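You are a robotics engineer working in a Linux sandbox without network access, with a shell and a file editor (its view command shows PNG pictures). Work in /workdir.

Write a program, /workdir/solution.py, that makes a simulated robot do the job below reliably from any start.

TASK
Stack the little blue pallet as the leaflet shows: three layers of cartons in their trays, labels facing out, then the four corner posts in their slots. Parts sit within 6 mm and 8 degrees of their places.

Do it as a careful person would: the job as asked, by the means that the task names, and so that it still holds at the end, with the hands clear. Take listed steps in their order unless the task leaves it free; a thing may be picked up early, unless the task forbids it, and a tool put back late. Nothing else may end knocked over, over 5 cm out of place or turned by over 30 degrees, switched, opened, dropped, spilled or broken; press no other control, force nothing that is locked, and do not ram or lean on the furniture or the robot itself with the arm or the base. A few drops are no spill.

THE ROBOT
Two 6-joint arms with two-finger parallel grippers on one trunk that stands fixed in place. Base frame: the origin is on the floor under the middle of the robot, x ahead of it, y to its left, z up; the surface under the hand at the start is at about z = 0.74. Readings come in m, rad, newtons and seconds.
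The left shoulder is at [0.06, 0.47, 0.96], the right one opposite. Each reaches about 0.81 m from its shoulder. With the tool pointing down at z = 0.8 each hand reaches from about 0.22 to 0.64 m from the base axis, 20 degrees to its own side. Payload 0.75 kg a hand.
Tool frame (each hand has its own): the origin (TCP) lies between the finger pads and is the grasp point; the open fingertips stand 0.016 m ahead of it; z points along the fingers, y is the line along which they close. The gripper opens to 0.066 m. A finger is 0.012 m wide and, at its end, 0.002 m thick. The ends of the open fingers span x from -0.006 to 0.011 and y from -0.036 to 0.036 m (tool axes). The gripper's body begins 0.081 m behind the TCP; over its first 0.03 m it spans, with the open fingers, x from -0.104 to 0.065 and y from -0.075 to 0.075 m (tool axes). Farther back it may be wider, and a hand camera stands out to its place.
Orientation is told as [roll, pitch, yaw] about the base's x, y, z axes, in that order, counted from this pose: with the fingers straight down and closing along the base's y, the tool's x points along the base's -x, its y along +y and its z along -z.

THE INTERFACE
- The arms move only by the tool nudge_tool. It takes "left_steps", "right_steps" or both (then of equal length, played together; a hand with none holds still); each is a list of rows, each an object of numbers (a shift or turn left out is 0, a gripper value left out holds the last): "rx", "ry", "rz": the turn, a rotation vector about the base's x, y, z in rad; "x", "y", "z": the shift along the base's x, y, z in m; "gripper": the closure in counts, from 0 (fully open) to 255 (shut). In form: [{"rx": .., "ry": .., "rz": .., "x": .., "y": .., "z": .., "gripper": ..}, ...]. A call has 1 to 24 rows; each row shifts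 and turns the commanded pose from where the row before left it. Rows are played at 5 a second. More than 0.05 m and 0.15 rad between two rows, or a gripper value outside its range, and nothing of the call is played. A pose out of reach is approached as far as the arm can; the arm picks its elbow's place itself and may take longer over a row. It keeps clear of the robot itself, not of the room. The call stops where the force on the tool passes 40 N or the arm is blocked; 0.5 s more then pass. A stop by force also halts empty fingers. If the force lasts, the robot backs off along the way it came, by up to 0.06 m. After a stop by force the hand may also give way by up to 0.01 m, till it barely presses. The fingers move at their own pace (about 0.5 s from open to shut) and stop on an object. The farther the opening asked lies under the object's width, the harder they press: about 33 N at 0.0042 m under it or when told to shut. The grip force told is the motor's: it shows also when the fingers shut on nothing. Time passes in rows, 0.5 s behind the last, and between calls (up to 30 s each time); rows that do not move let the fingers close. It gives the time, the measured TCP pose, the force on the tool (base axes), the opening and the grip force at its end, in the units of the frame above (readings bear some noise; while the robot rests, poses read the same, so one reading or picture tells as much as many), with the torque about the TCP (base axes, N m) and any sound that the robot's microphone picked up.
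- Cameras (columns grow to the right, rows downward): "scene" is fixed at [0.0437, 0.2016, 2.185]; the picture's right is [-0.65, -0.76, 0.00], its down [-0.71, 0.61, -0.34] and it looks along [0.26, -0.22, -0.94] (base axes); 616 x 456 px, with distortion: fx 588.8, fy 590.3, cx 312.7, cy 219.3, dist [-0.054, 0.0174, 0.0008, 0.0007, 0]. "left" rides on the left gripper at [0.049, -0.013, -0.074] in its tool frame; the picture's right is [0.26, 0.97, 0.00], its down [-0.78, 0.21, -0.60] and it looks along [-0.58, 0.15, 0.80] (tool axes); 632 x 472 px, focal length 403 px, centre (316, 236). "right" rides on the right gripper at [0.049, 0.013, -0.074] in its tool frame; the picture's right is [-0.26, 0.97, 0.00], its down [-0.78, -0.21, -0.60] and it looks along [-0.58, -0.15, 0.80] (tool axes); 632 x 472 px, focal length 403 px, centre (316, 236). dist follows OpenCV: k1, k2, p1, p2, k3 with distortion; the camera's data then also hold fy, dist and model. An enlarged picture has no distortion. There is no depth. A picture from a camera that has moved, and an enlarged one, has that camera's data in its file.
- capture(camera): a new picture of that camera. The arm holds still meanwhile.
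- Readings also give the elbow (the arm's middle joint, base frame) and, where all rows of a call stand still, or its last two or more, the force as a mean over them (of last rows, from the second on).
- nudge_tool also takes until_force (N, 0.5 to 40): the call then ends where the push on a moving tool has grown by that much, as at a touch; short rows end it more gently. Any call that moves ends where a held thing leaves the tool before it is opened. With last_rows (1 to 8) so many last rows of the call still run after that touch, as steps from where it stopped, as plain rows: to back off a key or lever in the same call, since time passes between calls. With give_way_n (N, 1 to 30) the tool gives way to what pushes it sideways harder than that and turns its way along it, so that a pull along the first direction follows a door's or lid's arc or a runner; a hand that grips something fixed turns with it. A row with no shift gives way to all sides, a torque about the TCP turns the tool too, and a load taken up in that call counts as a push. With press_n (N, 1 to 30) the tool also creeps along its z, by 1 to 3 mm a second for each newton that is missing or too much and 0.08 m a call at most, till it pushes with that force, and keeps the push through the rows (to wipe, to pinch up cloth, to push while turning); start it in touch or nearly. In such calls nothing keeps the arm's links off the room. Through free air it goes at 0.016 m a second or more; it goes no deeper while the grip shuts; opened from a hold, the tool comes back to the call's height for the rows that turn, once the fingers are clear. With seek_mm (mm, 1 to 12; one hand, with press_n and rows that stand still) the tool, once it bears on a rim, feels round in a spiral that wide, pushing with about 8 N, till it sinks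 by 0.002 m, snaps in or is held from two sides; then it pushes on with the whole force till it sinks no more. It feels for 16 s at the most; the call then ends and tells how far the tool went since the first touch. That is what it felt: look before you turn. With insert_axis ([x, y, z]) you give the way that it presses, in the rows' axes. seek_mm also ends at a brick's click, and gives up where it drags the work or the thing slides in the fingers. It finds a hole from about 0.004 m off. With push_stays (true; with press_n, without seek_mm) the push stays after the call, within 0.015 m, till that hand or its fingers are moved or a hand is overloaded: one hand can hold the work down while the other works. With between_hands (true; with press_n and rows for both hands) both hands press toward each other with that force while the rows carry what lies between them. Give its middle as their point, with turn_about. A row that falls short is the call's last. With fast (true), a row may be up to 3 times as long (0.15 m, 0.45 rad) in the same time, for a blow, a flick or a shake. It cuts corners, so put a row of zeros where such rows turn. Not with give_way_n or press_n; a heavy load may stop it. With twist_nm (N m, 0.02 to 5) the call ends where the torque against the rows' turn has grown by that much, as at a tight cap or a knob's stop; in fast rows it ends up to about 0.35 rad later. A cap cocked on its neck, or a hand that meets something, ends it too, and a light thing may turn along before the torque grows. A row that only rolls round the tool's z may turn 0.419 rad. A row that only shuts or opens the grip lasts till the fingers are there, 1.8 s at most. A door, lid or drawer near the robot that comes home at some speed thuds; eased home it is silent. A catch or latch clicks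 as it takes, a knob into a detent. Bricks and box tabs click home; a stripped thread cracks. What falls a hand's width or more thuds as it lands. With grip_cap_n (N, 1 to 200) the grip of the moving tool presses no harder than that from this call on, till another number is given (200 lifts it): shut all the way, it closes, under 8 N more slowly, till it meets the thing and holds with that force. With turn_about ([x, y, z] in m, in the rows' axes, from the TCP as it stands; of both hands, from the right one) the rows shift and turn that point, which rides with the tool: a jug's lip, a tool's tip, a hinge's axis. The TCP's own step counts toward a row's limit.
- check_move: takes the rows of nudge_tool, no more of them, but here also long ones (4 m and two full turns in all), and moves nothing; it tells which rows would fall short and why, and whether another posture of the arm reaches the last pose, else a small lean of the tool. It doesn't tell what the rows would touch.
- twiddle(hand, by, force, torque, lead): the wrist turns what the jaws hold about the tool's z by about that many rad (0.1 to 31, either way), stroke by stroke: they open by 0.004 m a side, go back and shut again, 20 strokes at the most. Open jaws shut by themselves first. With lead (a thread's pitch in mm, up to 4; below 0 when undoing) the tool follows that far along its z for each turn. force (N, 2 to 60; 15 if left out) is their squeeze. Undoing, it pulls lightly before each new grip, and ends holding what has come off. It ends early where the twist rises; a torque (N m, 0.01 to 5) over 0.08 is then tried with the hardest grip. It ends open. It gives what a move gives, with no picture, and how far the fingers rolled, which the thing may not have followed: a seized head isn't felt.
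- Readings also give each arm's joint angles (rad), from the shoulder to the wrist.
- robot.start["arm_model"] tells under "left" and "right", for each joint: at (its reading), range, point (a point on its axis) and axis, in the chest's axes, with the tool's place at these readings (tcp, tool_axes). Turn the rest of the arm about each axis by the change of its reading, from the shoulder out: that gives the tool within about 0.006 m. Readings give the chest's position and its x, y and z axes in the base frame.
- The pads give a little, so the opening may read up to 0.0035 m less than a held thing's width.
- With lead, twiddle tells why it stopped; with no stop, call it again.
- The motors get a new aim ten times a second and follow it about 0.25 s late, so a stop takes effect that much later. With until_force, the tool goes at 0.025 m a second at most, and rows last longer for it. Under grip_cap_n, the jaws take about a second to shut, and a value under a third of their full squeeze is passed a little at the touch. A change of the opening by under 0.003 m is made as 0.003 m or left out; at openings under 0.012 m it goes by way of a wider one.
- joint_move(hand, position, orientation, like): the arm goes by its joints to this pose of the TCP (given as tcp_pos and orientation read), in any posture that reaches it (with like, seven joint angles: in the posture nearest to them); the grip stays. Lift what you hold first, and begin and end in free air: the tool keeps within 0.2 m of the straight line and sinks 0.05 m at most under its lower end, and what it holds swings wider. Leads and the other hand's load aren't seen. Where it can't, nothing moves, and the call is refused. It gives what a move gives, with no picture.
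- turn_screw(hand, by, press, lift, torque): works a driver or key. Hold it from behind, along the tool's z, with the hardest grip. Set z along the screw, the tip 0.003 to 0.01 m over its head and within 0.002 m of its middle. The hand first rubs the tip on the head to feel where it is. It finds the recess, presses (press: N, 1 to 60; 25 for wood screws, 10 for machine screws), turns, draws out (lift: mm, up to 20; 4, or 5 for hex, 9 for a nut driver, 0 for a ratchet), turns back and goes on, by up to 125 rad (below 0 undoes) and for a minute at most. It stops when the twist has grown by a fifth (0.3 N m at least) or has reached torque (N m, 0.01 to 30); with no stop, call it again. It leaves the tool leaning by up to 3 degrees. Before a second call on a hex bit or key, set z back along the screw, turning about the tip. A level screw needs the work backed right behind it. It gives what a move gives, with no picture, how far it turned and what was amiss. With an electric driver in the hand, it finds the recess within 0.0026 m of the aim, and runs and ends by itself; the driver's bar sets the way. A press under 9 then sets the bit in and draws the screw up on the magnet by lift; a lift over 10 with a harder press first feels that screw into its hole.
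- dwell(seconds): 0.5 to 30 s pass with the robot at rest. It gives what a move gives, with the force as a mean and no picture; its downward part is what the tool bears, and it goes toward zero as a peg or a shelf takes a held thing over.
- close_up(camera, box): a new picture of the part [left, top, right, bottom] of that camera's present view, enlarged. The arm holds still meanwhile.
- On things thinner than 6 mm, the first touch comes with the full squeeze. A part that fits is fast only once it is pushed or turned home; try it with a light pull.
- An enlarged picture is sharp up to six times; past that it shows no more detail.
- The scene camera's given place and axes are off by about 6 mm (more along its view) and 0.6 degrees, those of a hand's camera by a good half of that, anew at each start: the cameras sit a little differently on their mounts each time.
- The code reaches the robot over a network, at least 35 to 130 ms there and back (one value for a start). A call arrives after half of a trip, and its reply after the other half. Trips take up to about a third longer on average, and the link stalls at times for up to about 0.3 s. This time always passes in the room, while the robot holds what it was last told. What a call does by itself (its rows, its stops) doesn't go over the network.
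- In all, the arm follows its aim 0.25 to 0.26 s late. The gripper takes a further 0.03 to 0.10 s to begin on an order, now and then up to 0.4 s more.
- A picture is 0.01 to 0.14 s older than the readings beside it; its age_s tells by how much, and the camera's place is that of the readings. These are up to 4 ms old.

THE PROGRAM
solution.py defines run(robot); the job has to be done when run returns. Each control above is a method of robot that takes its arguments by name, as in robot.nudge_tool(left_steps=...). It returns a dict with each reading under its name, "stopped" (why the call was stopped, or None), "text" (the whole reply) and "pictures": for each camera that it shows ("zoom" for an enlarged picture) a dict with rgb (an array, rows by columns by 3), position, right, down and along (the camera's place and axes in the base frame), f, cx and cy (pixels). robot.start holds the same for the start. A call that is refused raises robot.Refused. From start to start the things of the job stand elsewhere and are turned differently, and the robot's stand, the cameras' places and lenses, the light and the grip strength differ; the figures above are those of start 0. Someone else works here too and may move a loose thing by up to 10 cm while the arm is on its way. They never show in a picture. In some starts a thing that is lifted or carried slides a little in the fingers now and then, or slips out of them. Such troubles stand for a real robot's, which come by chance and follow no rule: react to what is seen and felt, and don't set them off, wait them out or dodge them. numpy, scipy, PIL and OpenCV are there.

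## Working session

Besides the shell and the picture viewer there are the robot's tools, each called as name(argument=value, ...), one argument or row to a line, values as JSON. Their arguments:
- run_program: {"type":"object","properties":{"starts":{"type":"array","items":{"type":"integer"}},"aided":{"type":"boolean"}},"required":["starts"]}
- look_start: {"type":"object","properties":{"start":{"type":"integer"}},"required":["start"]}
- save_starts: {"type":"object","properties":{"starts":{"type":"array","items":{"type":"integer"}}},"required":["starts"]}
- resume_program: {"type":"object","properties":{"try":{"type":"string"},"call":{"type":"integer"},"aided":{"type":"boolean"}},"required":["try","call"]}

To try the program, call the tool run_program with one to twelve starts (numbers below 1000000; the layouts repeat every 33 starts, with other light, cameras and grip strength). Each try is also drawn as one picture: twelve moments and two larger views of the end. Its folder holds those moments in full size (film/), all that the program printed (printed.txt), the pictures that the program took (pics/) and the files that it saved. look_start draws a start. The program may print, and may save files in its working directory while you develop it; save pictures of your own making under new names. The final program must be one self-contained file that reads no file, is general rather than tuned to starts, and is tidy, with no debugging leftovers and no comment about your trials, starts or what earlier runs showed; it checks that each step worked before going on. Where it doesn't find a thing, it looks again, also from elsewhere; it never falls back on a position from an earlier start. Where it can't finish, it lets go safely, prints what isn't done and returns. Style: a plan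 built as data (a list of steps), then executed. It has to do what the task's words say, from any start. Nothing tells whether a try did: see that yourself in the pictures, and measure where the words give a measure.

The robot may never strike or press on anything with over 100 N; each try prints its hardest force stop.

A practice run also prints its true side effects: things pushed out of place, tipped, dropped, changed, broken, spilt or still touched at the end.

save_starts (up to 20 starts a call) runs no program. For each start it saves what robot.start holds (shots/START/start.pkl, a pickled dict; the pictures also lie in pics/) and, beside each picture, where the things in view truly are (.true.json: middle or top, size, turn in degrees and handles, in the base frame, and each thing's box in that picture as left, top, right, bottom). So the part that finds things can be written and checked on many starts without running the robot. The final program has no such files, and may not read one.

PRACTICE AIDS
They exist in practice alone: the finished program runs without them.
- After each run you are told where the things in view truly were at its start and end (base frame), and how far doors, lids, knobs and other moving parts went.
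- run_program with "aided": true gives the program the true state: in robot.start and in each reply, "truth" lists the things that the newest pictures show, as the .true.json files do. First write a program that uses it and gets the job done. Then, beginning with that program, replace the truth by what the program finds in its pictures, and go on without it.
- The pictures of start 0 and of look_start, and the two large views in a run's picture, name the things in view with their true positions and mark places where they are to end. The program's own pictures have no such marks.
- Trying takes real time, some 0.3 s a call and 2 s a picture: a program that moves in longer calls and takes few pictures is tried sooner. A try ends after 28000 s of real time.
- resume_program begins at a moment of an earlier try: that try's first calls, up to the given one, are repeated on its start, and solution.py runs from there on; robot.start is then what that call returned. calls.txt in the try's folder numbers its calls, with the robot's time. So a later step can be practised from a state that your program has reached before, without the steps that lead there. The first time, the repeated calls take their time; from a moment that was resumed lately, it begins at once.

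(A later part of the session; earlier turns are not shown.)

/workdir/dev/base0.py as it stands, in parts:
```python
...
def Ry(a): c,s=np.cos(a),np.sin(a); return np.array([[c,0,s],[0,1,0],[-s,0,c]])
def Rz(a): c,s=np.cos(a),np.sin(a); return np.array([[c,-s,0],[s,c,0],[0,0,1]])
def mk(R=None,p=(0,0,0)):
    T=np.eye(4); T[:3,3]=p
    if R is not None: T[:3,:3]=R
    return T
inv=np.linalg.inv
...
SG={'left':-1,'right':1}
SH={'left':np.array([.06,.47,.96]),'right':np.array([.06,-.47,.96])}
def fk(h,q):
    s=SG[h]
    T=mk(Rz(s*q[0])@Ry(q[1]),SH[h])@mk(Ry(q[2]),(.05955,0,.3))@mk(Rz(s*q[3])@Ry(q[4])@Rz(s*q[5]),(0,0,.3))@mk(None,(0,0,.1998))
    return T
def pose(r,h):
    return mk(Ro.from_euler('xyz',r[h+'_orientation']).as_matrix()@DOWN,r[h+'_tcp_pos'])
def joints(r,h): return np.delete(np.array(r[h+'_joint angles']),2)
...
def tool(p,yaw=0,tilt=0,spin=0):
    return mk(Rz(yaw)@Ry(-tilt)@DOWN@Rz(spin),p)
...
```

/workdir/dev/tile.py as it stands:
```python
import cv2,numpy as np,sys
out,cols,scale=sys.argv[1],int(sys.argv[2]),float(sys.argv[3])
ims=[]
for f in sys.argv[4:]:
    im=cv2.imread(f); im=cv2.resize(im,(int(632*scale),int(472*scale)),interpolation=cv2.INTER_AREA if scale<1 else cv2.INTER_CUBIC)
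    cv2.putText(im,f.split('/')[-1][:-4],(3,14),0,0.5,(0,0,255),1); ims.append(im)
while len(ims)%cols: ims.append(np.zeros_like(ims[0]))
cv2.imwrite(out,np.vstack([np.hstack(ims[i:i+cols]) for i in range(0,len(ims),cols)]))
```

View /workdir/tmp/a.png

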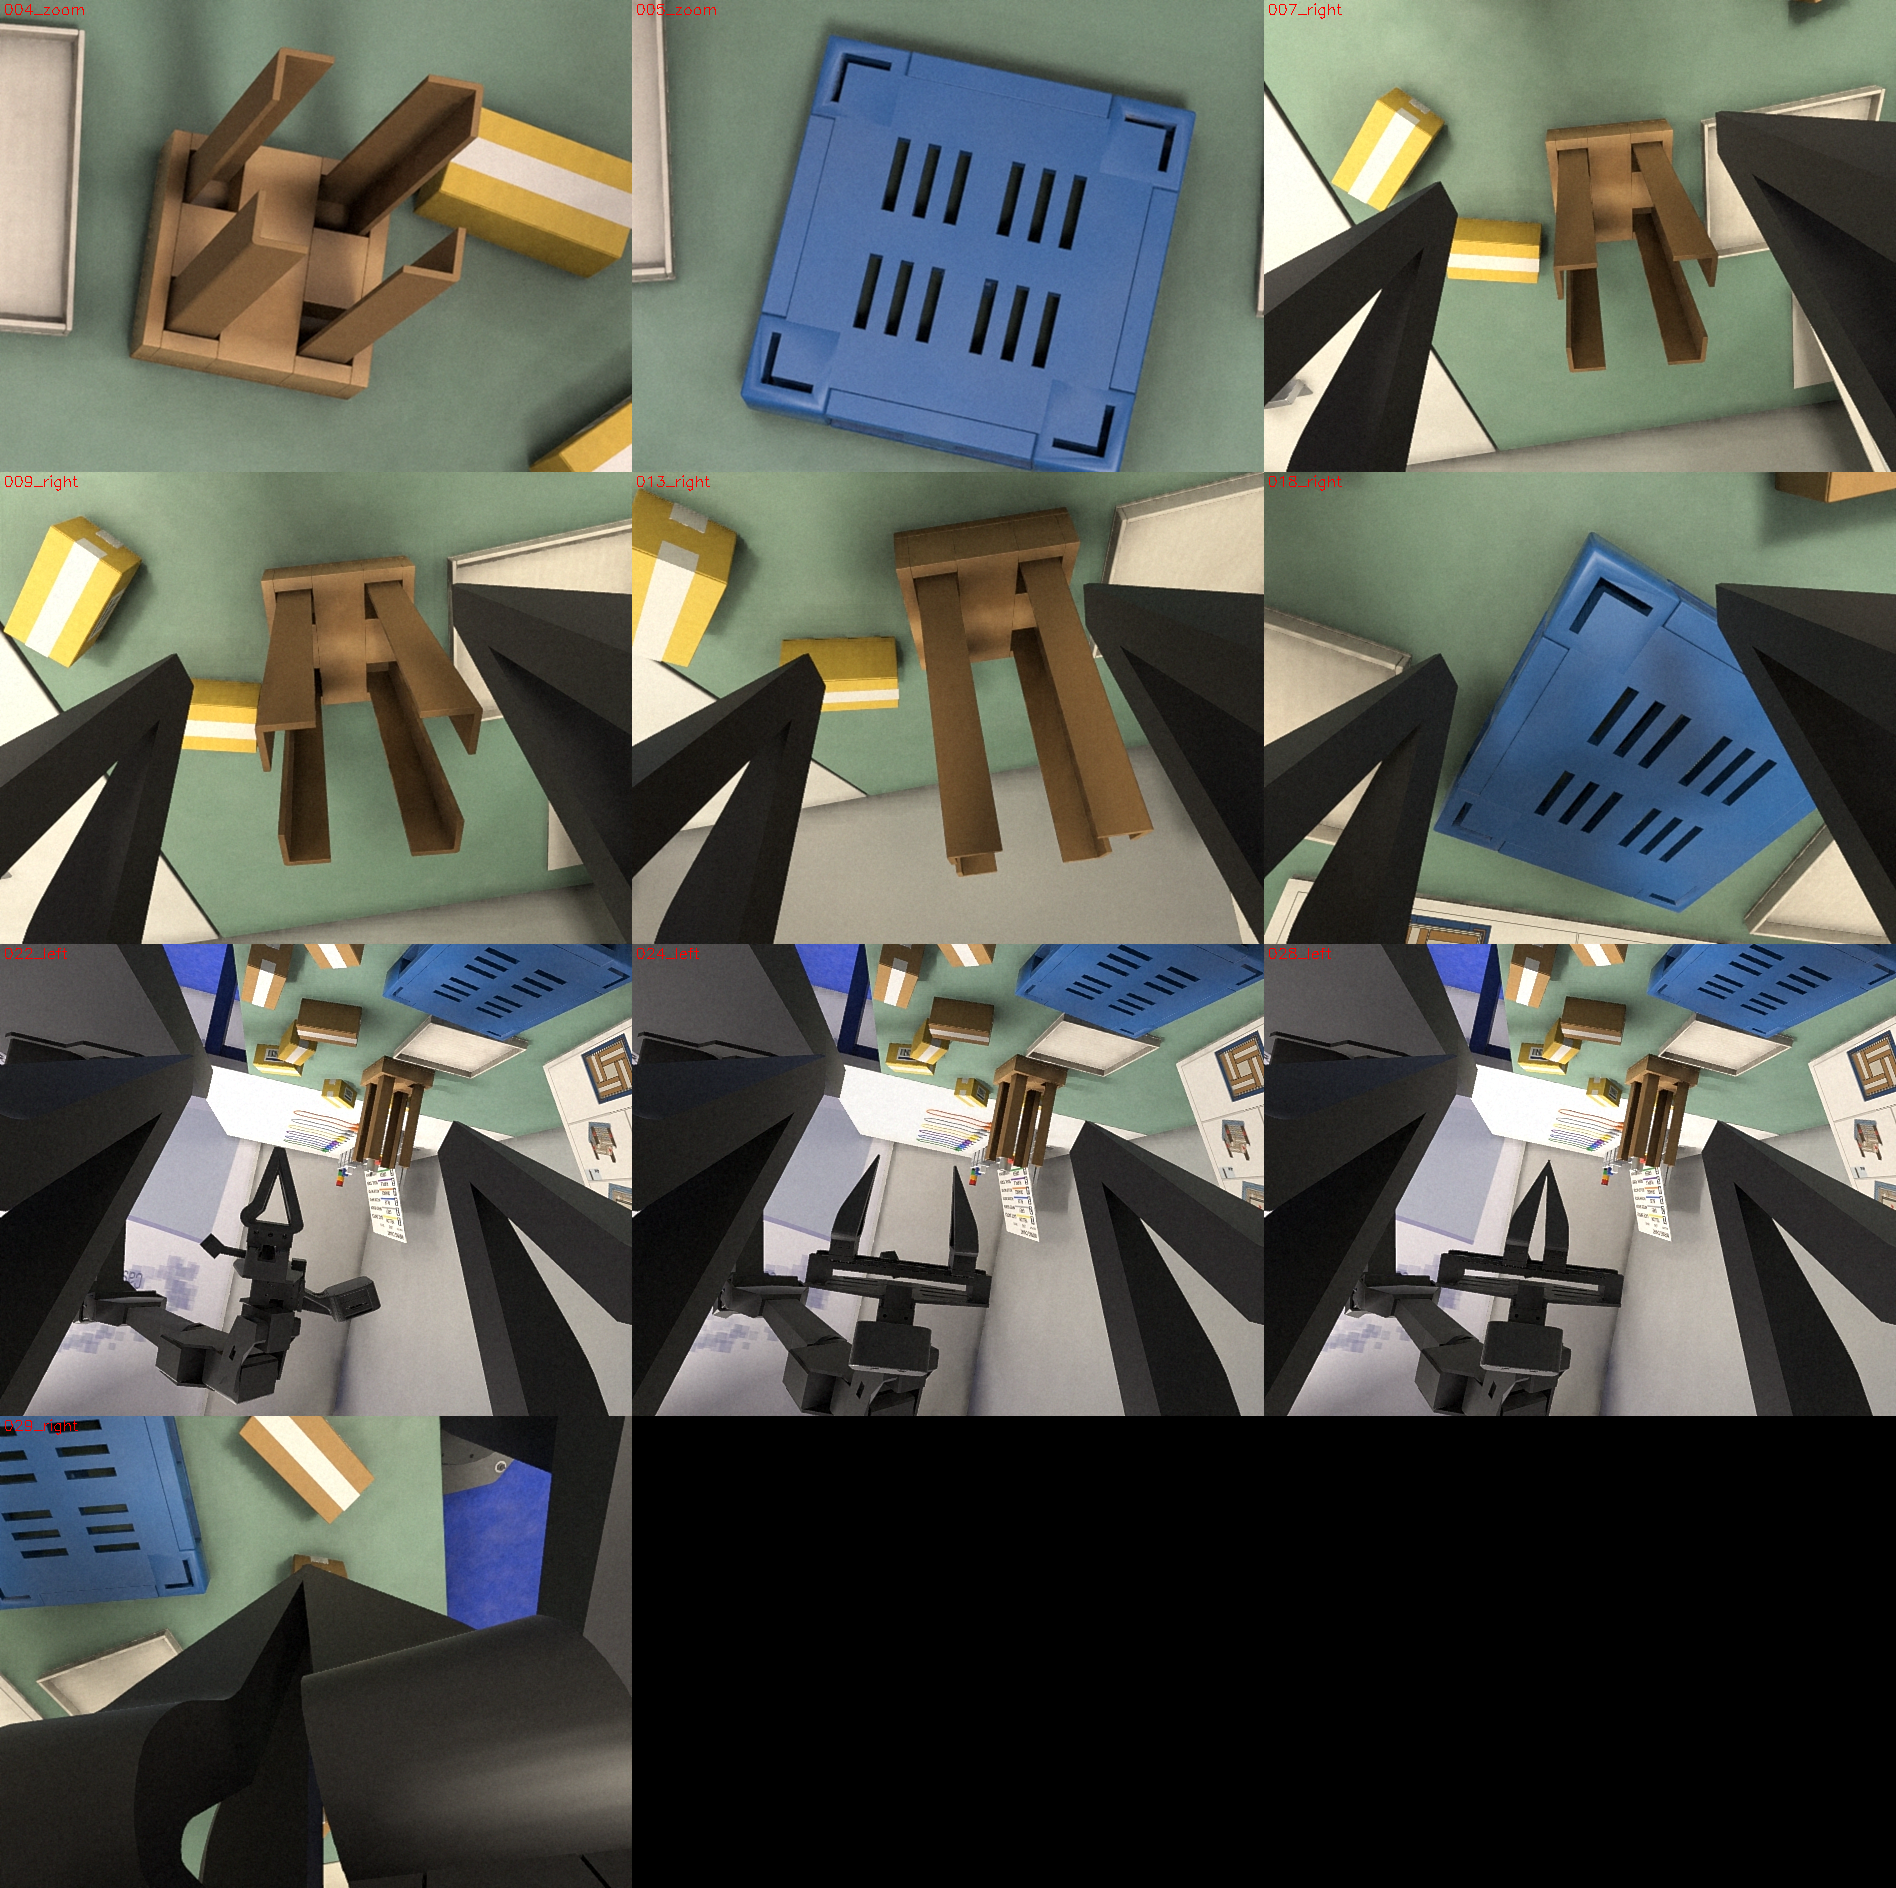

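```bash
cd /workdir; cat > dev/camstats.py <<'E'
import pickle,numpy as np
exec(open('dev/base0.py').read())
for s in range(0,33,3):
    d=pickle.load(open(f'shots/{s}/start.pkl','rb'))
    o=f'{s} '
    for h in('left','right'):
        p=d['pictures'][h]
        C=mk(np.array([p['right'],p['down'],p['along']]).T,p['position'])
        X=inv(pose(d,h))@C
        o+=f"{X[:3,3]} {X[:3,2]} f{p['f']} {p['cx']} {p['cy']} {p['rgb'].shape[:2]} {p.get('dist')} | "
    print(o, d['pictures']['scene']['rgb'].shape, d['pictures']['scene'].get('model'))
print(set(pickle.load(open(f'shots/{s}/start.pkl','rb'))['pictures']['scene'].get('model') for s in range(33)))
E
python3 dev/camstats.py
cat > dev/rect.py <<'E'
exec(open('dev/base0.py').read())
L=dict(pickle.load(open('runs/005_start1/log.pkl','rb')))
p=L['pal']['pictures']['zoom']
def proj(p,X):
    d=X-p['position']; z=d@p['along']; return np.stack([p['cx']+p['f']*(d@p['right'])/z,p['cy']+p['f']*(d@p['down'])/z],-1)
def back(p,uv,z):
    d=p['along']+p['right']*(uv[0]-p['cx'])/p['f']+p['down']*(uv[1]-p['cy'])/p['f']; return p['position']+d*(z-p['position'][2])/d[2]
c=np.array([[195,33],[550,105],[497,455],[112,380]])
print(p['rgb'].shape)
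n=1000; g=(np.arange(n)-n/2)*0.0002
X,Y=np.meshgrid(g,g)
ctr=back(p,(329,250),.77); print(ctr)
W=np.stack([X,-Y,0*X],-1)@Rz(np.radians(-99)).T+ctr
uv=proj(p,W).astype(np.float32)
im=cv2.remap(p['rgb'],uv[...,0],uv[...,1],cv2.INTER_CUBIC)
cv2.imwrite('tmp/a.png',im[:,:,::-1])
E
python3 dev/rect.py
```

```text
0 [ 0.0484 -0.0132 -0.0737] [-0.5768  0.1534  0.8024] f403.3 316.0 236.0 (472, 632) None | [ 0.0493  0.0135 -0.0736] [-0.5767 -0.1523  0.8026] f403.3 316.0 236.0 (472, 632) None |  (456, 616, 3) radial
3 [ 0.0486 -0.0128 -0.0736] [-0.578   0.1528  0.8016] f403.3 316.0 236.0 (472, 632) None | [ 0.0493  0.0136 -0.0737] [-0.5778 -0.1522  0.8019] f403.3 316.0 236.0 (472, 632) None |  (456, 616, 3) radial
6 [ 0.0485 -0.0127 -0.0733] [-0.5775  0.1522  0.8021] f403.3 316.0 236.0 (472, 632) None | [ 0.0488  0.0137 -0.0737] [-0.5773 -0.1534  0.802 ] f403.3 316.0 236.0 (472, 632) None |  (456, 616, 3) radial
9 [ 0.0486 -0.013  -0.0736] [-0.5771  0.1549  0.8019] f403.3 316.0 236.0 (472, 632) None | [ 0.05    0.0137 -0.0727] [-0.5771 -0.1514  0.8025] f403.3 316.0 236.0 (472, 632) None |  (456, 616, 3) radial
12 [ 0.0485 -0.0129 -0.0739] [-0.5765  0.1518  0.8029] f403.3 316.0 236.0 (472, 632) None | [ 0.0482  0.0137 -0.0737] [-0.5764 -0.1533  0.8026] f403.3 316.0 236.0 (472, 632) None |  (456, 616, 3) radial
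15 [ 0.0486 -0.0131 -0.0736] [-0.576   0.1534  0.803 ] f403.3 316.0 236.0 (472, 632) None | [ 0.0484  0.0138 -0.0739] [-0.5771 -0.1525  0.8024] f403.3 316.0 236.0 (472, 632) None |  (456, 616, 3) radial
18 [ 0.05   -0.0133 -0.0726] [-0.5768  0.1537  0.8024] f403.3 316.0 236.0 (472, 632) None | [ 0.0489  0.0122 -0.0736] [-0.578  -0.1517  0.8018] f403.3 316.0 236.0 (472, 632) None |  (456, 616, 3) radial
21 [ 0.0485 -0.0125 -0.0733] [-0.5764  0.1528  0.8027] f403.3 316.0 236.0 (472, 632) None | [ 0.0496  0.0128 -0.0731] [-0.5761 -0.1519  0.8032] f403.3 316.0 236.0 (472, 632) None |  (456, 616, 3) radial
24 [ 0.0483 -0.0126 -0.0739] [-0.576   0.1525  0.803 ] f403.3 316.0 236.0 (472, 632) None | [ 0.0477  0.0125 -0.0737] [-0.5753 -0.154   0.8033] f403.3 316.0 236.0 (472, 632) None |  (456, 616, 3) radial
27 [ 0.0483 -0.0131 -0.0734] [-0.5778  0.1518  0.802 ] f403.3 316.0 236.0 (472, 632) None | [ 0.0489  0.0141 -0.0734] [-0.5767 -0.1537  0.8023] f403.3 316.0 236.0 (472, 632) None |  (456, 616, 3) radial
30 [ 0.0484 -0.0127 -0.0738] [-0.5769  0.1518  0.8026] f403.3 316.0 236.0 (472, 632) None | [ 0.0483  0.0138 -0.074 ] [-0.5774 -0.1545  0.8018] f403.3 316.0 236.0 (472, 632) None |  (456, 616, 3) radial
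{'radial'}
(456, 616, 3)
[ 0.5101 -0.0819  0.77  ]
```

View /workdir/tmp/a.png

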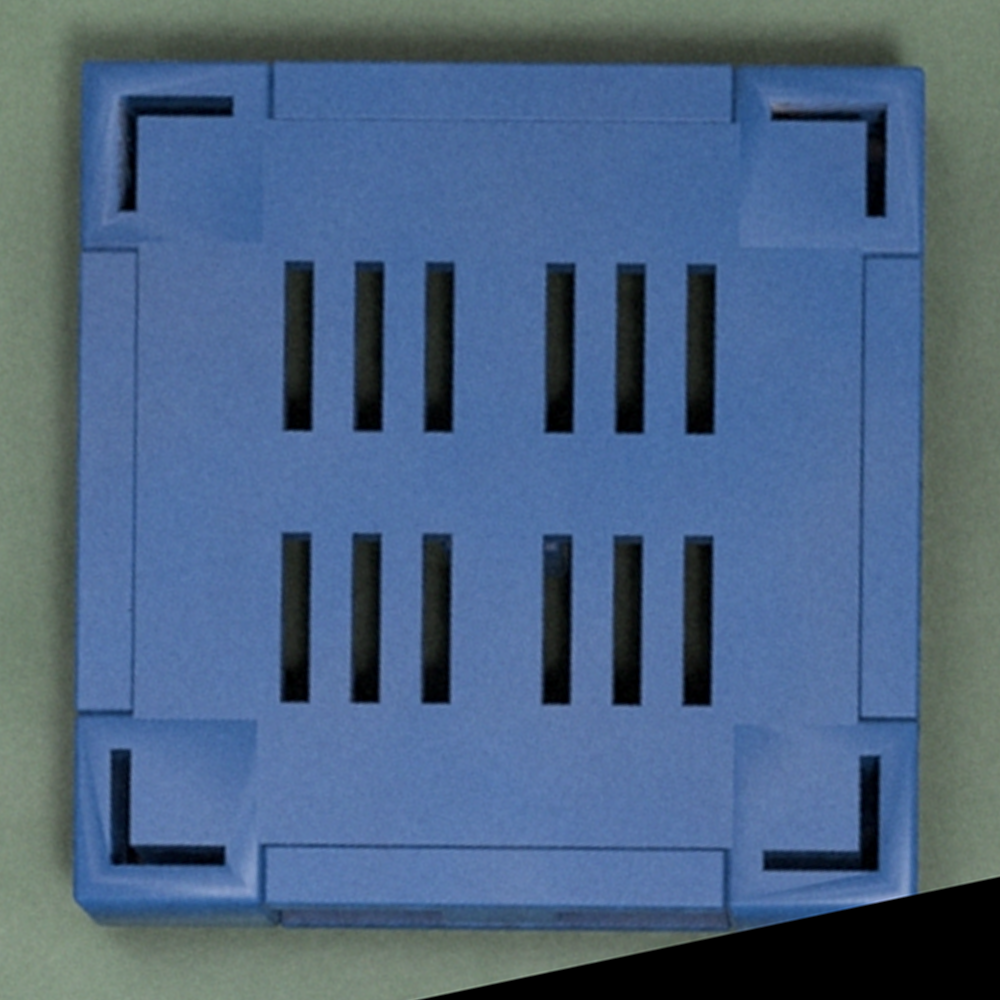

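```bash
cd /workdir; cat >> dev/base0.py <<'E'
L1=np.hypot(.05955,.3); A1=np.arctan2(.05955,.3); L2=.3
LO=np.array([-3.054,-1.815,0.035,-3.054,-1.83,-3.054]); HI=np.array([3.054,1.2217,3.106,3.054,2.199,3.054])
def ik(h,T):
    s=SG[h]; w=T[:3,3]-.1998*T[:3,2]-SH[h]; r=np.hypot(w[0],w[1]); d=np.hypot(r,w[2])
    if d>L1+L2-.004: return None
    e=np.arccos((d*d-L1*L1-L2*L2)/(2*L1*L2))
    q1=np.arctan2(r,w[2])-np.arctan2(L2*np.sin(e),L1+L2*np.cos(e))-A1
    q0=np.arctan2(w[1],w[0]); q2=e+A1
    M=(Rz(q0)@Ry(q1+q2)).T@T[:3,:3]
    q=np.array([s*q0,q1,q2,s*np.arctan2(M[1,2],M[0,2]),np.arccos(np.clip(M[2,2],-1,1)),s*np.arctan2(M[2,1],-M[2,0])])
    return q if np.all(q>LO+.02) and np.all(q<HI-.02) else None
def jrows(h,qa,qb,step=.045,turn=.14):
    n=1
    while True:
        Ts=[fk(h,qa+(qb-qa)*k/n) for k in range(n+1)]
        ds=[(B[:3,3]-A[:3,3],Ro.from_matrix(B[:3,:3]@A[:3,:3].T).as_rotvec()) for A,B in zip(Ts,Ts[1:])]
        if all(np.linalg.norm(d)<=step and np.linalg.norm(w)<=turn for d,w in ds): break
        n+=1
    return [dict(x=d[0],y=d[1],z=d[2],rx=w[0],ry=w[1],rz=w[2]) for d,w in ds],min(T[2,3] for T in Ts)
CAM={h:mk(np.array([[.26*-SG[h],.97,0],[-.78,.21*-SG[h],-.6],[-.58,.15*-SG[h],.8]]).T,(.049,.013*SG[h],-.074)) for h in SG}
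E
cat > dev/e2.py <<'E'
LOG=[]
def run(robot):
    cmd={h:ik(h,pose(robot.start,h)) for h in SG}
    tr=robot.start['truth']; pal=[t for t in tr if 'pallet' in t['name']][0]; pc=np.array(pal['centre'])+[0,0,.015]
    def goq(h,q):
        rows,_=jrows(h,cmd[h],q)
        for i in range(0,len(rows),24):
            r=robot.nudge_tool(**{h+'_steps':rows[i:i+24]})
            if r['stopped']: print('STOP',r['stopped'])
        cmd[h]=q
        return r
    def go(h,T): return goq(h,ik(h,T))
    def cap(c,name):
        r=robot.capture(camera=c); r['cmd']=dict(cmd); LOG.append((name,r)); return r
    rng=np.random.default_rng(1)
    go('left',tool([.30,.45,1.1])); go('right',tool([.30,-.5,1.1]))
    cap('scene','s')
    for h in SG:
        n=0; tries=0
        while n<36:
            tries+=1
            tilt=rng.uniform(-.2,1.0); az=np.arctan2(*(pc-SH[h])[[1,0]])+rng.uniform(-1.1,1.1); spin=rng.uniform(-np.pi,np.pi) if rng.random()<.3 else (0 if rng.random()<.5 else np.pi)
            T=tool([0,0,0],az,tilt,spin); C=T@CAM[h]
            d=C[:3,:3]@np.array([rng.uniform(-.15,.15),rng.uniform(-.3,-.1),1]); d/=np.linalg.norm(d)
            if d[2]>-.45: continue
            T[:3,3]=pc-d*rng.uniform(.2,.36)-C[:3,3]
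            if T[2,3]<.86: continue
            q=ik(h,T)
            if q is None or q[4]<.3: continue
            if n and np.abs(q-cmd[h]).max()>1.6+tries*0.002: continue
            if jrows(h,cmd[h],q)[1]<.85: continue
            tries=0
            goq(h,q); cap(h,f'{h}{n}'); n+=1
            if n%9==0:
                for k in range(8):
                    dq=np.zeros(6); dq[:]=rng.choice([-1,1],6)*rng.choice([.002,.005,.01,.02])
                    goq(h,cmd[h]+dq); cap(h,f'{h}{n}s{k}')
        go(h,tool([.30,-.5*SG[h],1.1]))
    pickle.dump((tr,LOG),open('log.pkl','wb'))
E
cat dev/base0.py dev/e2.py > solution.py; python3 -c "
exec(open('solution.py').read())
for h in SG:
  q=np.array([.5,.3,1.2,.4,1.1,-2.]); print(ik(h,fk(h,q)))
"
```

```text
[ 0.5  0.3  1.2  0.4  1.1 -2. ]
[ 0.5  0.3  1.2  0.4  1.1 -2. ]
```

run_program(
  starts=[3,7],
  aided=true,
)

```text
start 3: the program ran to its end; ended at 241 s after 277 calls; force stops 0; side effects: none; picture: runs/006_start3/film.png
truly, at the start (base frame, m): model pallet middle [0.472, 0.022, 0.755], turned -89.0 degrees; layer tray middle [0.555, 0.249, 0.747], turned -94.0 degrees; small carton middle [0.426, -0.142, 0.76], turned -83.0 degrees; small carton middle [0.306, -0.123, 0.76], turned -45.0 degrees; small carton middle [0.431, 0.493, 0.76], turned -79.0 degrees; small carton middle [0.326, 0.433, 0.76], turned 96.0 degrees; layer tray middle [0.579, -0.176, 0.747], turned -102.0 degrees; small carton middle [0.663, -0.339, 0.76], turned -170.0 degrees; small carton middle [0.398, -0.391, 0.76], turned -177.0 degrees; small carton middle [0.424, -0.275, 0.76], turned -81.0 degrees; small carton middle [0.298, -0.263, 0.76], turned -81.0 degrees; layer tray middle [0.575,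 0.453, 0.747], turned 175.0 degrees; small carton middle [0.399, 0.316, 0.76], turned -91.0 degrees; small carton middle [0.313, 0.035, 0.76], turned -50.0 degrees; small carton middle [0.419, 0.172, 0.76], turned -95.0 degrees; small carton middle [0.324, 0.167, 0.76], turned 117.0 degrees
truly, at the end (base frame, m): model pallet middle [0.472, 0.022, 0.755], turned -89.0 degrees; layer tray middle [0.555, 0.249, 0.747], turned -94.0 degrees; small carton middle [0.426, -0.142, 0.76], turned -83.0 degrees; small carton middle [0.306, -0.123, 0.76], turned -45.0 degrees; small carton middle [0.431, 0.493, 0.76], turned -79.0 degrees; small carton middle [0.326, 0.433, 0.76], turned 96.0 degrees; layer tray middle [0.579, -0.176, 0.747], turned -102.0 degrees; small carton middle [0.663, -0.339, 0.76], turned -170.0 degrees; small carton middle [0.398, -0.391, 0.76], turned -177.0 degrees; small carton middle [0.424, -0.275, 0.76], turned -81.0 degrees; small carton middle [0.298, -0.263, 0.76], turned -81.0 degrees; layer tray middle [0.575, 0.453, 0.747], turned 175.0 degrees; small carton middle [0.399, 0.316, 0.76], turned -91.0 degrees; small carton middle [0.313, 0.035, 0.76], turned -50.0 degrees; small carton middle [0.419, 0.172, 0.76], turned -95.0 degrees; small carton middle [0.324, 0.167, 0.76], turned 117.0 degrees

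start 7: the program ran to its end; ended at 245 s after 277 calls; force stops 0; side effects: none; picture: runs/006_start7/film.png
truly, at the start (base frame, m): model pallet middle [0.51, -0.022, 0.755], turned -99.0 degrees; layer tray middle [0.571, 0.208, 0.747], turned -88.0 degrees; small carton middle [0.502, -0.46, 0.76], turned 92.0 degrees; small carton middle [0.342, 0.004, 0.76], turned -53.0 degrees; small carton middle [0.466, 0.41, 0.76], turned -80.0 degrees; small carton middle [0.37, 0.398, 0.76], turned 98.0 degrees; layer tray middle [0.595, -0.209, 0.747], turned -86.0 degrees; small carton middle [0.46, -0.315, 0.76], turned 49.0 degrees; small carton middle [0.386, -0.527, 0.76], turned -151.0 degrees; small carton middle [0.352, -0.384, 0.76], turned 135.0 degrees; small carton middle [0.356, -0.249, 0.76], turned -74.0 degrees; layer tray middle [0.65, 0.408, 0.747], turned 23.0 degrees; small carton middle [0.43, 0.246, 0.76], turned -101.0 degrees; small carton middle [0.337, 0.218, 0.76], turned 43.0 degrees; small carton middle [0.42, 0.137, 0.76], turned -90.0 degrees; small carton middle [0.304, 0.112, 0.76], turned -3.0 degrees
truly, at the end (base frame, m): model pallet middle [0.51, -0.022, 0.755], turned -99.0 degrees; layer tray middle [0.571, 0.208, 0.747], turned -88.0 degrees; small carton middle [0.502, -0.46, 0.76], turned 92.0 degrees; small carton middle [0.342, 0.004, 0.76], turned -53.0 degrees; small carton middle [0.466, 0.41, 0.76], turned -80.0 degrees; small carton middle [0.37, 0.398, 0.76], turned 98.0 degrees; layer tray middle [0.595, -0.209, 0.747], turned -86.0 degrees; small carton middle [0.46, -0.315, 0.76], turned 49.0 degrees; small carton middle [0.386, -0.527, 0.76], turned -151.0 degrees; small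 carton middle [0.352, -0.384, 0.76], turned 135.0 degrees; small carton middle [0.356, -0.249, 0.76], turned -74.0 degrees; layer tray middle [0.65, 0.408, 0.747], turned 23.0 degrees; small carton middle [0.43, 0.246, 0.76], turned -101.0 degrees; small carton middle [0.337, 0.218, 0.76], turned 43.0 degrees; small carton middle [0.42, 0.137, 0.76], turned -90.0 degrees; small carton middle [0.304, 0.112, 0.76], turned -3.0 degrees
```

```bash
cd /workdir; ls runs; du -sh runs; df -h /workdir
```

```text
002_start1
004_start1
005_start1
006_start3
006_start7
380M	runs
Filesystem      Size  Used Avail Use% Mounted on
/dev/vda        252G  1.9G   80G   3% /
```

```bash
cd /workdir; cat > dev/look.py <<'E'
exec(open('dev/base0.py').read())
tr,L=pickle.load(open('runs/006_start3/log.pkl','rb'))
import sys
L=dict(L)
for i,k in enumerate(['left3','left12','left20','right5','right14','right25']):
    cv2.imwrite(f'tmp/t{i}.png',L[k]['pictures'][k.rstrip('0123456789')]['rgb'][:,:,::-1])
E
python3 dev/look.py; python3 dev/tile.py tmp/a.png 3 1 tmp/t[0-5].png
```

```text
(no output)
```

View /workdir/tmp/a.png

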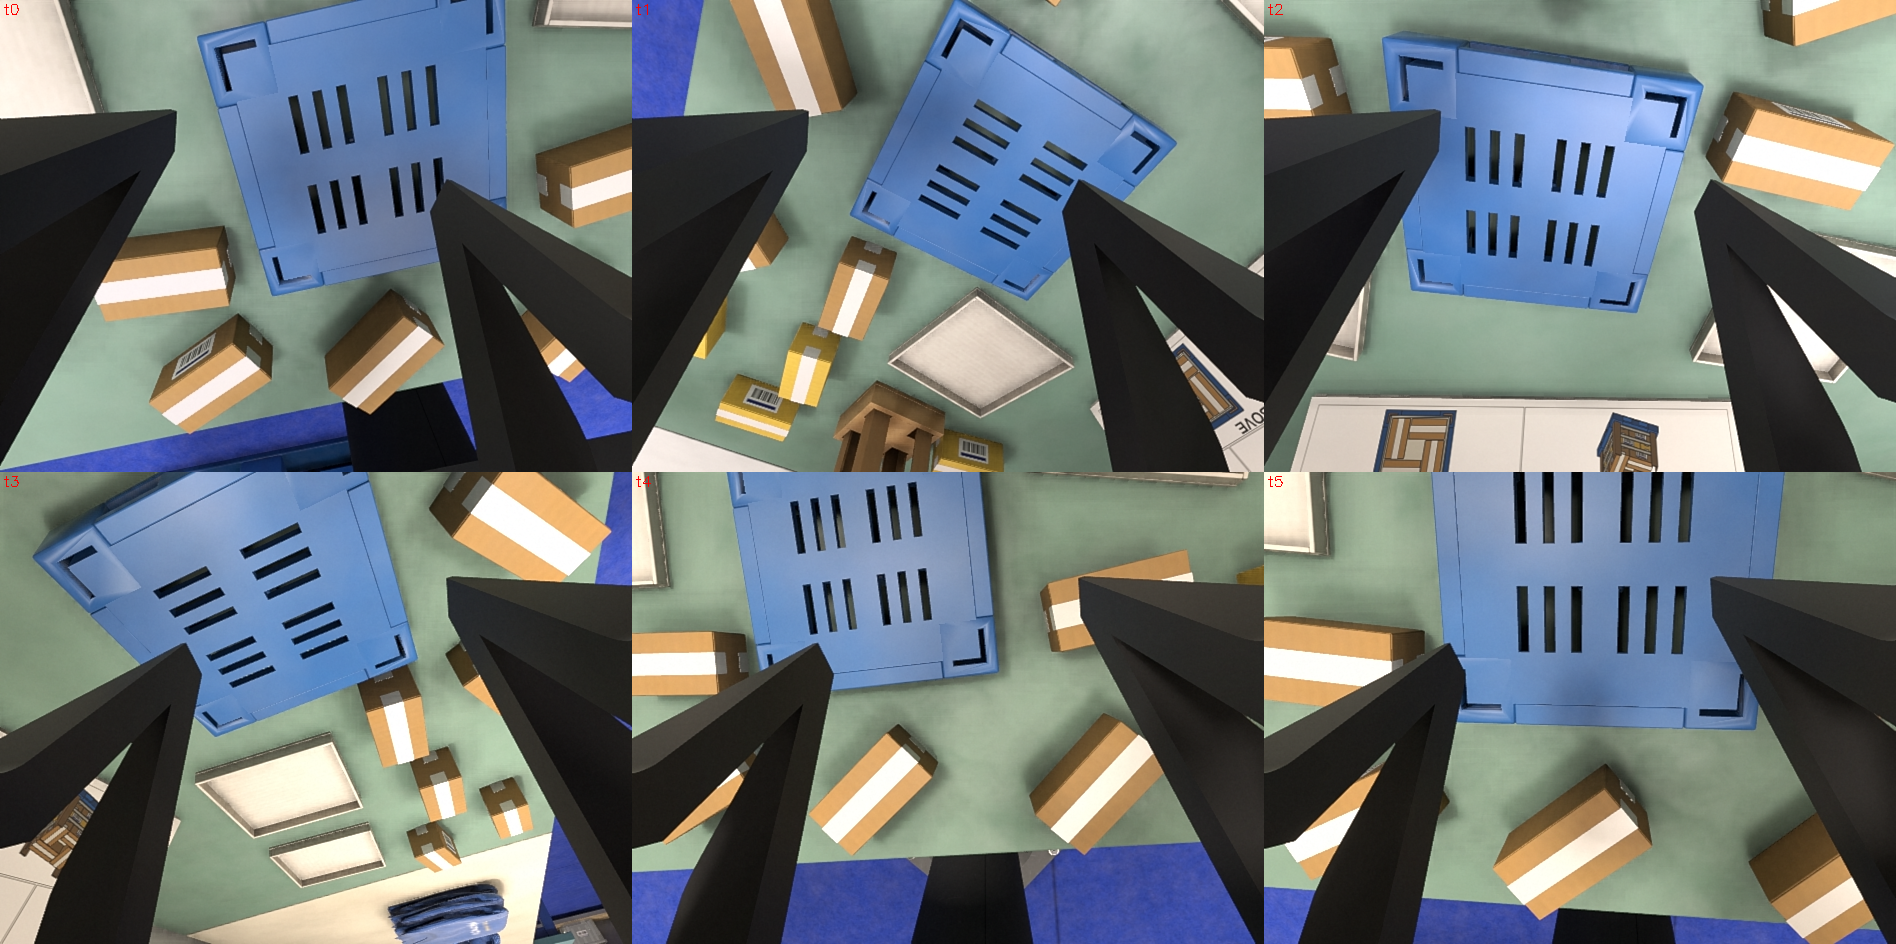

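```bash
cd /workdir; cat > dev/vis0.py <<'E'
ALB=dict(mat=(125,155,130),blue=(80,125,190),dark=(25,30,35),tray=(225,215,200),brown=(205,155,95),yellow=(225,190,75),tape=(245,240,235),post=(165,115,65),label=(200,200,200),hand=(35,35,35))
MI={k:i for i,k in enumerate(ALB)}
LOGALB=np.log(np.array(list(ALB.values()))+12.)
OPP=np.array([[1/3,1/3,1/3],[2.,-2,0],[1.2,1.2,-2.4]])
def expm(w): return Ro.from_rotvec(w).as_matrix()
class Shape:
    def __init__(s): s.planes=[]; s.mat=[]; s.edges=[]
    def box(s,lo,hi,mat,face=None,edges=True):
        lo,hi=np.minimum(lo,hi)*1e-3,np.maximum(lo,hi)*1e-3
        s.planes.append(np.vstack([np.c_[np.eye(3),-hi],np.c_[-np.eye(3),lo]])); s.mat.append(MI[mat])
        if edges:
          for a in range(3):
            b,c=(a+1)%3,(a+2)%3
            for u in (lo,hi):
                for v in (lo,hi):
                    p=np.zeros((2,3)); p[:,a]=lo[a],hi[a]; p[:,b]=u[b]; p[:,c]=v[c]
                    if face is None or np.all(p[:,face[0]]==(hi if face[1]>0 else lo)[face[0]]): s.edges.append(p)
        return s
    def done(s):
        s.planes=np.array(s.planes); s.mat=np.array(s.mat); s.edges=np.array(s.edges); return s
def pallet_shape(so=75.9,si=72.2,se=53.1):
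    s=Shape().box((-84,-84,-30),(84,84,0),'blue',face=(2,1))
    for x in (-40,-26,-12,12,26,40):
        for y in (-1,1): s.box((x-3,10*y,-1),(x+3,44*y,.02),'dark',face=(2,1))
    for x in (-1,1):
        for y in (-1,1):
            s.box((x*se,y*si,-1),(x*so,y*so,.02),'dark',face=(2,1)); s.box((x*si,y*se,-1),(x*so,y*so,.02),'dark',face=(2,1))
    return s.done()
class View:
    def __init__(v,p):
        v.rgb=p['rgb']; v.h,v.w=v.rgb.shape[:2]; v.f=p['f']; v.c=np.array([p['cx'],p['cy']])-.5
        v.im=(np.log(cv2.GaussianBlur(v.rgb.astype(np.float32),(0,0),.7)+12)@OPP.T).astype(np.float32)
        U,_,Vt=np.linalg.svd(np.array([p['right'],p['down'],p['along']]).T)
        v.T=mk(U@Vt,p['position']); v.mask=np.zeros((v.h,v.w),bool)
    def proj(v,C,X):
        d=(X-C[:3,3])@C[:3,:3]; return v.c+v.f*d[...,:2]/np.maximum(d[...,2:],1e-4),d[...,2]
    def rays(v,C,uv): return np.c_[(uv-v.c)/v.f,np.ones(len(uv))]@C[:3,:3].T
    def at(v,uv):
        uv=uv.astype(np.float32); return cv2.remap(v.im,uv[...,0],uv[...,1],cv2.INTER_LINEAR,borderMode=cv2.BORDER_REPLICATE)
def cast(o,D,bodies):
    n=len(D); depth=np.where(D[:,2]<-1e-6,(.7399-o[2])/np.minimum(D[:,2],-1e-6),9.); mat=np.zeros(n,int); nrm=np.tile([0,0,1.],(n,1)); who=np.full(n,-1)
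    for k,(sh,T) in enumerate(bodies):
        ol=(o-T[:3,3])@T[:3,:3]; Dl=D@T[:3,:3]
        den=np.einsum('mkc,nc->nmk',sh.planes[...,:3],Dl); num=-(sh.planes[...,:3]@ol+sh.planes[...,3])
        t=num/np.where(np.abs(den)<1e-12,1e-12,den)
        tin=np.where(den<0,t,-np.inf); tout=np.where(den>=0,t,np.inf).min(2); f=tin.argmax(2); tin=tin.max(2)
        tin=np.where((tin<tout)&(tin>0),tin,np.inf); m=tin.argmin(1); i=np.arange(n); tb=tin[i,m]; hit=tb<depth
        depth[hit]=tb[hit]; mat[hit]=sh.mat[m[hit]]; nrm[hit]=sh.planes[m[hit],f[i,m][hit],:3]@T[:3,:3].T; who[hit]=k
    return depth,mat,nrm,who
def samples(v,C,bodies,which,gap=7.):
    P=[];Tn=[];B=[];E=[]
    for k in which:
        sh,T=bodies[k]; e=sh.edges@T[:3,:3].T+T[:3,3]; uv,z=v.proj(C,e)
        for j in np.nonzero(z.min(1)>.02)[0]:
            L=np.linalg.norm(uv[j,1]-uv[j,0]); n=min(int(L/gap),60)
            if n<1: continue
            t=(np.arange(n)+.5)/n; P.append(sh.edges[j,0]+t[:,None]*(sh.edges[j,1]-sh.edges[j,0])); Tn.append(np.tile((uv[j,1]-uv[j,0])/L,(n,1))); B+= [k]*n; E+=[j]*n
    P=np.vstack(P);Tn=np.vstack(Tn);B=np.array(B);E=np.array(E)
    Ts=np.array([b[1] for b in bodies]); X=np.einsum('nij,nj->ni',Ts[B,:3,:3],P)+Ts[B,:3,3]
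    uv,z=v.proj(C,X); ok=(uv[:,0]>3)&(uv[:,0]<v.w-4)&(uv[:,1]>3)&(uv[:,1]<v.h-4)
    ok[ok]=~v.mask[uv[ok,1].astype(int),uv[ok,0].astype(int)]
    P,Tn,B,E,uv,z=[a[ok] for a in (P,Tn,B,E,uv,z)]
    N=Tn[:,::-1]*[1,-1]; n=len(P)
    d,m,nr,who=cast(C[:3,3],v.rays(C,np.vstack([uv+.3*N,uv-.3*N])),bodies)
    col=(LOGALB[m]+(.45*(np.clip(nr[:,2],0,1)-1))[:,None])@OPP.T
    diff=col[:n]-col[n:]; mag=np.linalg.norm(diff,axis=1)
    ok=(np.abs(np.minimum(d[:n],d[n:])-z)<.001+z*.006)&(mag>.15)
    return dict(P=P[ok],N=N[ok],B=B[ok],E=E[ok],uv=uv[ok],U=diff[ok]/mag[ok,None],mag=mag[ok])
def profiles(v,S,R,step=1.):
    t=np.arange(-R-1,R+1.01,step); N=S['N']; Tn=N[:,::-1]*[-1,1]
    base=S['uv'][:,None]+t[None,:,None]*N[:,None]
    c=sum(v.at(base+k*Tn[:,None]) for k in(-1.5,0,1.5))/3
    k=int(round(1/step)); g=np.einsum('ntc,nc->nt',c[:,2*k:]-c[:,:-2*k],S['U'])
    return g,t[k:-k]
def jac(v,C,X,N):
    d=(X-C[:3,3])@C[:3,:3]; a=np.c_[N,-(N*d[:,:2]).sum(1)/d[:,2]]*(v.f/d[:,2:]); return a@C[:3,:3].T
def draw(v,S,name,res=None):
    im=cv2.resize(v.rgb[:,:,::-1],None,fx=2,fy=2,interpolation=cv2.INTER_CUBIC)
    for i,p in enumerate(S['uv']): cv2.circle(im,tuple(np.round((p*2+.5)*8).astype(int)),10,(0,0,255) if res is None or not res[i] else (0,255,0),-1,shift=3)
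    cv2.imwrite(name,im)
def darkmask(v):
    g=v.rgb.max(2).astype(int); m=((g<95)&(g-v.rgb.min(2)<18)).astype(np.uint8); m=cv2.morphologyEx(m,cv2.MORPH_OPEN,np.ones((15,15),np.uint8))
    v.mask=cv2.dilate(m,np.ones((15,15),np.uint8))>0
def fitcam(v,C,bodies,which,ctr,rng=np.random.default_rng(0),sig=(.015,.06)):
    def tw(C,d):
        R=expm(d[3:]); return mk(R@C[:3,:3],ctr+R@(C[:3,3]-ctr)+d[:3])
    def JJ(C,S):
        Ts=np.array([b[1] for b in bodies]); X=np.einsum('nij,nj->ni',Ts[S['B'],:3,:3],S['P'])+Ts[S['B'],:3,3]
        a=jac(v,C,X,S['N']); return -np.c_[a,np.cross(X-ctr,a)]
    sd=np.array([sig[0]]*3+[sig[1]]*3)
    for R,sc,bl in ((50,1,3),(20,.35,2),(8,.12,1)):
        S=samples(v,C,bodies,which); g,t=profiles(v,S,R); g=np.clip(g/(np.abs(g)+.15*S['mag'][:,None]+.03),0,1)
        g=cv2.GaussianBlur(cv2.dilate(g.astype(np.float32),np.ones((1,bl))),(0,1),bl*.7); J=JJ(C,S)
        mu=np.zeros(6); cov=np.diag((sd*sc)**2)
        for it in range(5):
            D=rng.multivariate_normal(mu,cov,3000); k=np.clip(np.round(D@J.T).astype(int)+R,0,2*R)
            s=g[np.arange(len(J)),k].sum(1); top=np.argsort(-s)[:30]; mu=D[top[0]]; cov=np.cov(D[top].T)*.7
        C=tw(C,mu)
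    for R in (4,3,2,2):
        S=samples(v,C,bodies,which); g,t=profiles(v,S,R,.5); J=JJ(C,S)
        k=np.clip(g.argmax(1),1,len(t)-2); i=np.arange(len(k)); a,b,c=g[i,k-1],g[i,k],g[i,k+1]
        r=t[k]+.5*np.clip(.5*(a-c)/np.minimum(a-2*b+c,-1e-6),-1,1); good=(b>.04+.05*S['mag'])&(np.abs(r)<R-.5)
        d=np.zeros(6)
        for it in range(5):
            w=good/(1+((r-J@d)/.6)**2); H=(J.T*w)@J+np.diag(.1/sd**2); d=np.linalg.solve(H,(J.T*w)@r)
        C=tw(C,d)
    e=r-J@d; inl=good&(np.abs(e)<1)
    return C,S,inl,e,H
E
cat > dev/err1.py <<'E'
exec(open('dev/base0.py').read()); exec(open('dev/vis0.py').read())
import sys
run=sys.argv[1]
tr,L=pickle.load(open(f'runs/{run}/log.pkl','rb'))
pal=[t for t in tr if 'pallet' in t['name']][0]; P=mk(Rz(np.radians(pal['yaw'])),np.array(pal['centre'])+[0,0,.015])
sh=pallet_shape(); out=[]
for name,r in L[1:]:
    h='left' if name[0]=='l' else 'right'
    v=View(r['pictures'][h]); darkmask(v)
    best=None
    for k in range(4):
        C,S,inl,e,H=fitcam(v,v.T,[(sh,P)],[0],P[:3,3],sig=(.012,.04))
        if best is None or inl.mean()>best[2].mean(): best=C,S,inl,e,H
        if inl.mean()>.75: break
    C,S,inl,e,H=best
    E=inv(v.T)@C
    if 's' not in name[4:]: print(name,len(inl),'%.2f %.2f'%(inl.mean(),e[inl].std()),(C[:3,3]-v.T[:3,3])*1000,np.degrees(Ro.from_matrix(C[:3,:3]@v.T[:3,:3].T).as_rotvec()))
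    out.append(dict(name=name,h=h,C=C,V=v.T,q=joints(r,h),cmd=r['cmd'][h],T=pose(r,h),inl=inl.mean(),n=len(inl),H=H,P=P,F=r[h+'_force']))
    if name=='left12': draw(v,S,'tmp/a.png',inl)
pickle.dump(out,open(f'tmp/err_{run}.pkl','wb'))
E
time python3 dev/err1.py 006_start3 | awk 'NR%3==0'; python3 dev/err1.py 006_start7 | awk 'NR%4==0'
```

```text
Traceback (most recent call last):
  File "/workdir/dev/err1.py", line 18, in <module>
    out.append(dict(name=name,h=h,C=C,V=v.T,q=joints(r,h),cmd=r['cmd'][h],T=pose(r,h),inl=inl.mean(),n=len(inl),H=H,P=P,F=r[h+'_force']))
                                              ~~~~~~^^^^^
  File "<string>", line 21, in joints
KeyError: 'left_joint angles'

real	0m0.865s
user	0m1.351s
sys	0m0.121s
Traceback (most recent call last):
  File "/workdir/dev/err1.py", line 18, in <module>
    out.append(dict(name=name,h=h,C=C,V=v.T,q=joints(r,h),cmd=r['cmd'][h],T=pose(r,h),inl=inl.mean(),n=len(inl),H=H,P=P,F=r[h+'_force']))
                                              ~~~~~~^^^^^
  File "<string>", line 21, in joints
KeyError: 'left_joint angles'
```

```bash
cd /workdir; python3 - <<'E'
import pickle
tr,L=pickle.load(open('runs/006_start3/log.pkl','rb'))
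r=L[3][1]; print({k:v for k,v in r.items() if k not in('pictures','truth')}); print({k:v for k,v in r['pictures']['left'].items() if k!='rgb'})
E
sed -i "s/q=joints(r,h),cmd=r\['cmd'\]\[h\],T=pose(r,h),/cmd=r['cmd'][h],/; s/,F=r\[h+'_force'\]//" dev/err1.py
time python3 dev/err1.py 006_start3 | awk 'NR%3==0'; python3 dev/err1.py 006_start7 | awk 'NR%4==0'
```

```text
{'stopped': None, 'text': 'taken', 'taken': '', 'cmd': {'left': array([ 1.09558435,  0.47770395,  1.23626542, -0.59605162,  1.23756696,
       -1.80588834]), 'right': array([-0.12435499, -0.37869359,  1.81898839,  0.        ,  1.70129786,
       -0.12435499])}}
{'position': array([0.3937, 0.0603, 1.0787]), 'right': array([ 0.3158, -0.941 ,  0.122 ]), 'down': array([-0.9485, -0.3097,  0.0668]), 'along': array([-0.0251, -0.1369, -0.9902]), 'f': 403.3, 'cx': 316.0, 'cy': 236.0, 'age_s': 0.019}
left2 308 0.66 0.43 [ 3.0316 22.7248 -9.7608] [-2.55    2.3089  2.1821]
left5 368 0.65 0.45 [5.3946 7.7782 1.5861] [-1.035   3.1184  1.1485]
left8 347 0.61 0.39 [-0.6585 13.9769 -3.9978] [-2.1354  2.3396  1.1656]
left11 329 0.60 0.34 [3.7419 2.6192 3.7474] [-1.8426  2.5064  1.5575]
left14 291 0.64 0.38 [5.4549 9.8353 2.1136] [-0.6707  2.9186  1.7424]
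left17 367 0.56 0.42 [4.4403 8.0045 1.0599] [-0.0861  2.5558  2.3791]
left20 377 0.61 0.44 [5.9748 2.9557 5.569 ] [0.5102 3.1119 1.1795]
left23 309 0.61 0.45 [5.5821 1.5105 4.5863] [0.6895 2.9856 1.1829]
left26 270 0.60 0.38 [5.5141 9.4081 0.7261] [-0.4037  2.604   2.0065]
left29 304 0.66 0.32 [-0.8019 13.5154 -2.1191] [-3.2545  1.644   1.2449]
left32 319 0.60 0.48 [ 8.116   6.3801 -1.2596] [1.0451 2.4739 2.3075]
left35 362 0.62 0.38 [ 6.7043 14.2534 -0.0973] [-2.9387  3.2046  0.8992]
right2 310 0.65 0.48 [  3.975  -19.6668  -8.1989] [1.2402 3.297  0.1856]
right5 353 0.82 0.47 [ 7.6766 -8.9545  5.0355] [1.8582 2.5954 1.7439]
right8 342 0.59 0.40 [  4.5115 -13.0994  -2.177 ] [1.6302 3.5936 1.498 ]
right11 329 0.82 0.40 [ 9.7338 -5.9306  7.0381] [2.996  1.6864 1.7968]
right14 292 0.68 0.49 [  3.8645 -20.0924  -8.8833] [ 1.2123  2.8676 -0.0739]
right17 356 0.59 0.51 [  2.3635 -12.7797  -4.6509] [-0.9373  1.3081 -0.4757]
right20 325 0.73 0.45 [ 6.876  -9.6965  5.1698] [1.0841 2.4567 0.4031]
right23 218 0.80 0.41 [  6.9541 -12.0142   3.6879] [0.8933 2.6993 1.1849]
right26 277 0.88 0.41 [10.0277 -5.1861  7.307 ] [2.8379 1.9631 1.6549]
right29 285 0.89 0.40 [ 8.1075 -5.8247  6.4914] [2.4102 2.3377 1.6894]
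right32 321 0.61 0.42 [  4.905  -19.8248  -6.8545] [1.6249 3.1446 0.5578]
right35 355 0.78 0.47 [10.0559 -6.5108  6.2179] [1.7828 3.3552 1.903 ]
left3 284 0.62 0.51 [ 3.7438 -1.7299 -3.7258] [-0.4425  0.0845 -0.5016]
left7 372 0.63 0.38 [ 4.8487 -3.3594 -1.446 ] [-0.0061 -0.5241 -0.5322]
left11 318 0.57 0.39 [ 6.8536  1.7607 -2.4267] [-0.82    0.2878 -0.2139]
left15 345 0.58 0.46 [ 1.7046  1.2818 -6.4548] [-0.817   0.1226 -0.2031]
left19 380 0.49 0.48 [ 1.5593  3.0784 -4.2928] [ 0.3451  0.8182 -0.6811]
left23 321 0.60 0.44 [ 6.4557 -3.4914  0.8771] [ 0.0875 -0.4756 -0.4523]
left27 349 0.60 0.48 [ 4.826  10.3758 -7.6295] [-1.2807  0.8017 -0.4028]
left31 313 0.58 0.52 [ 5.002   0.2965 -4.9267] [-0.4966 -0.0338 -0.4493]
left35 282 0.61 0.42 [ 6.0897  2.5052 -1.1783] [ 1.0626 -0.0053 -0.4008]
right3 321 0.54 0.39 [-2.1992 -2.4562  5.9258] [ 5.1297 -0.5019 -3.3819]
right7 322 0.53 0.50 [-3.1119 13.6844  0.437 ] [ 2.5317  0.1742 -2.0682]
right11 407 0.77 0.31 [-10.228    1.3273  -0.4947] [ 0.8808 -0.8854 -4.4411]
right15 299 0.84 0.36 [-9.6209  5.0619 -3.4448] [ 2.267  -1.4233 -3.68  ]
right19 289 0.55 0.44 [-5.5374  5.7363  1.4159] [ 3.4899 -0.4406 -2.862 ]
right23 311 0.74 0.40 [-7.5955 -0.3114 -6.4969] [ 4.7183  0.9858 -1.8014]
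right27 268 0.63 0.37 [-8.7429 -0.081  -5.9921] [ 3.0471 -1.4302 -3.2719]
right31 342 0.49 0.37 [-9.0243 -2.4198 -6.2267] [ 5.2004 -0.5085 -2.4142]
right35 306 0.52 0.54 [-8.4979  5.119  -1.734 ] [ 2.7175 -2.1053 -1.0564]
real	0m56.739s
user	1m50.811s
sys	0m1.779s
```

```bash
cd /workdir; python3 -c "
import cv2; im=cv2.imread('tmp/a.png'); cv2.imwrite('tmp/b.png',im[0:700,350:1200])"
```

```text
(no output)
```

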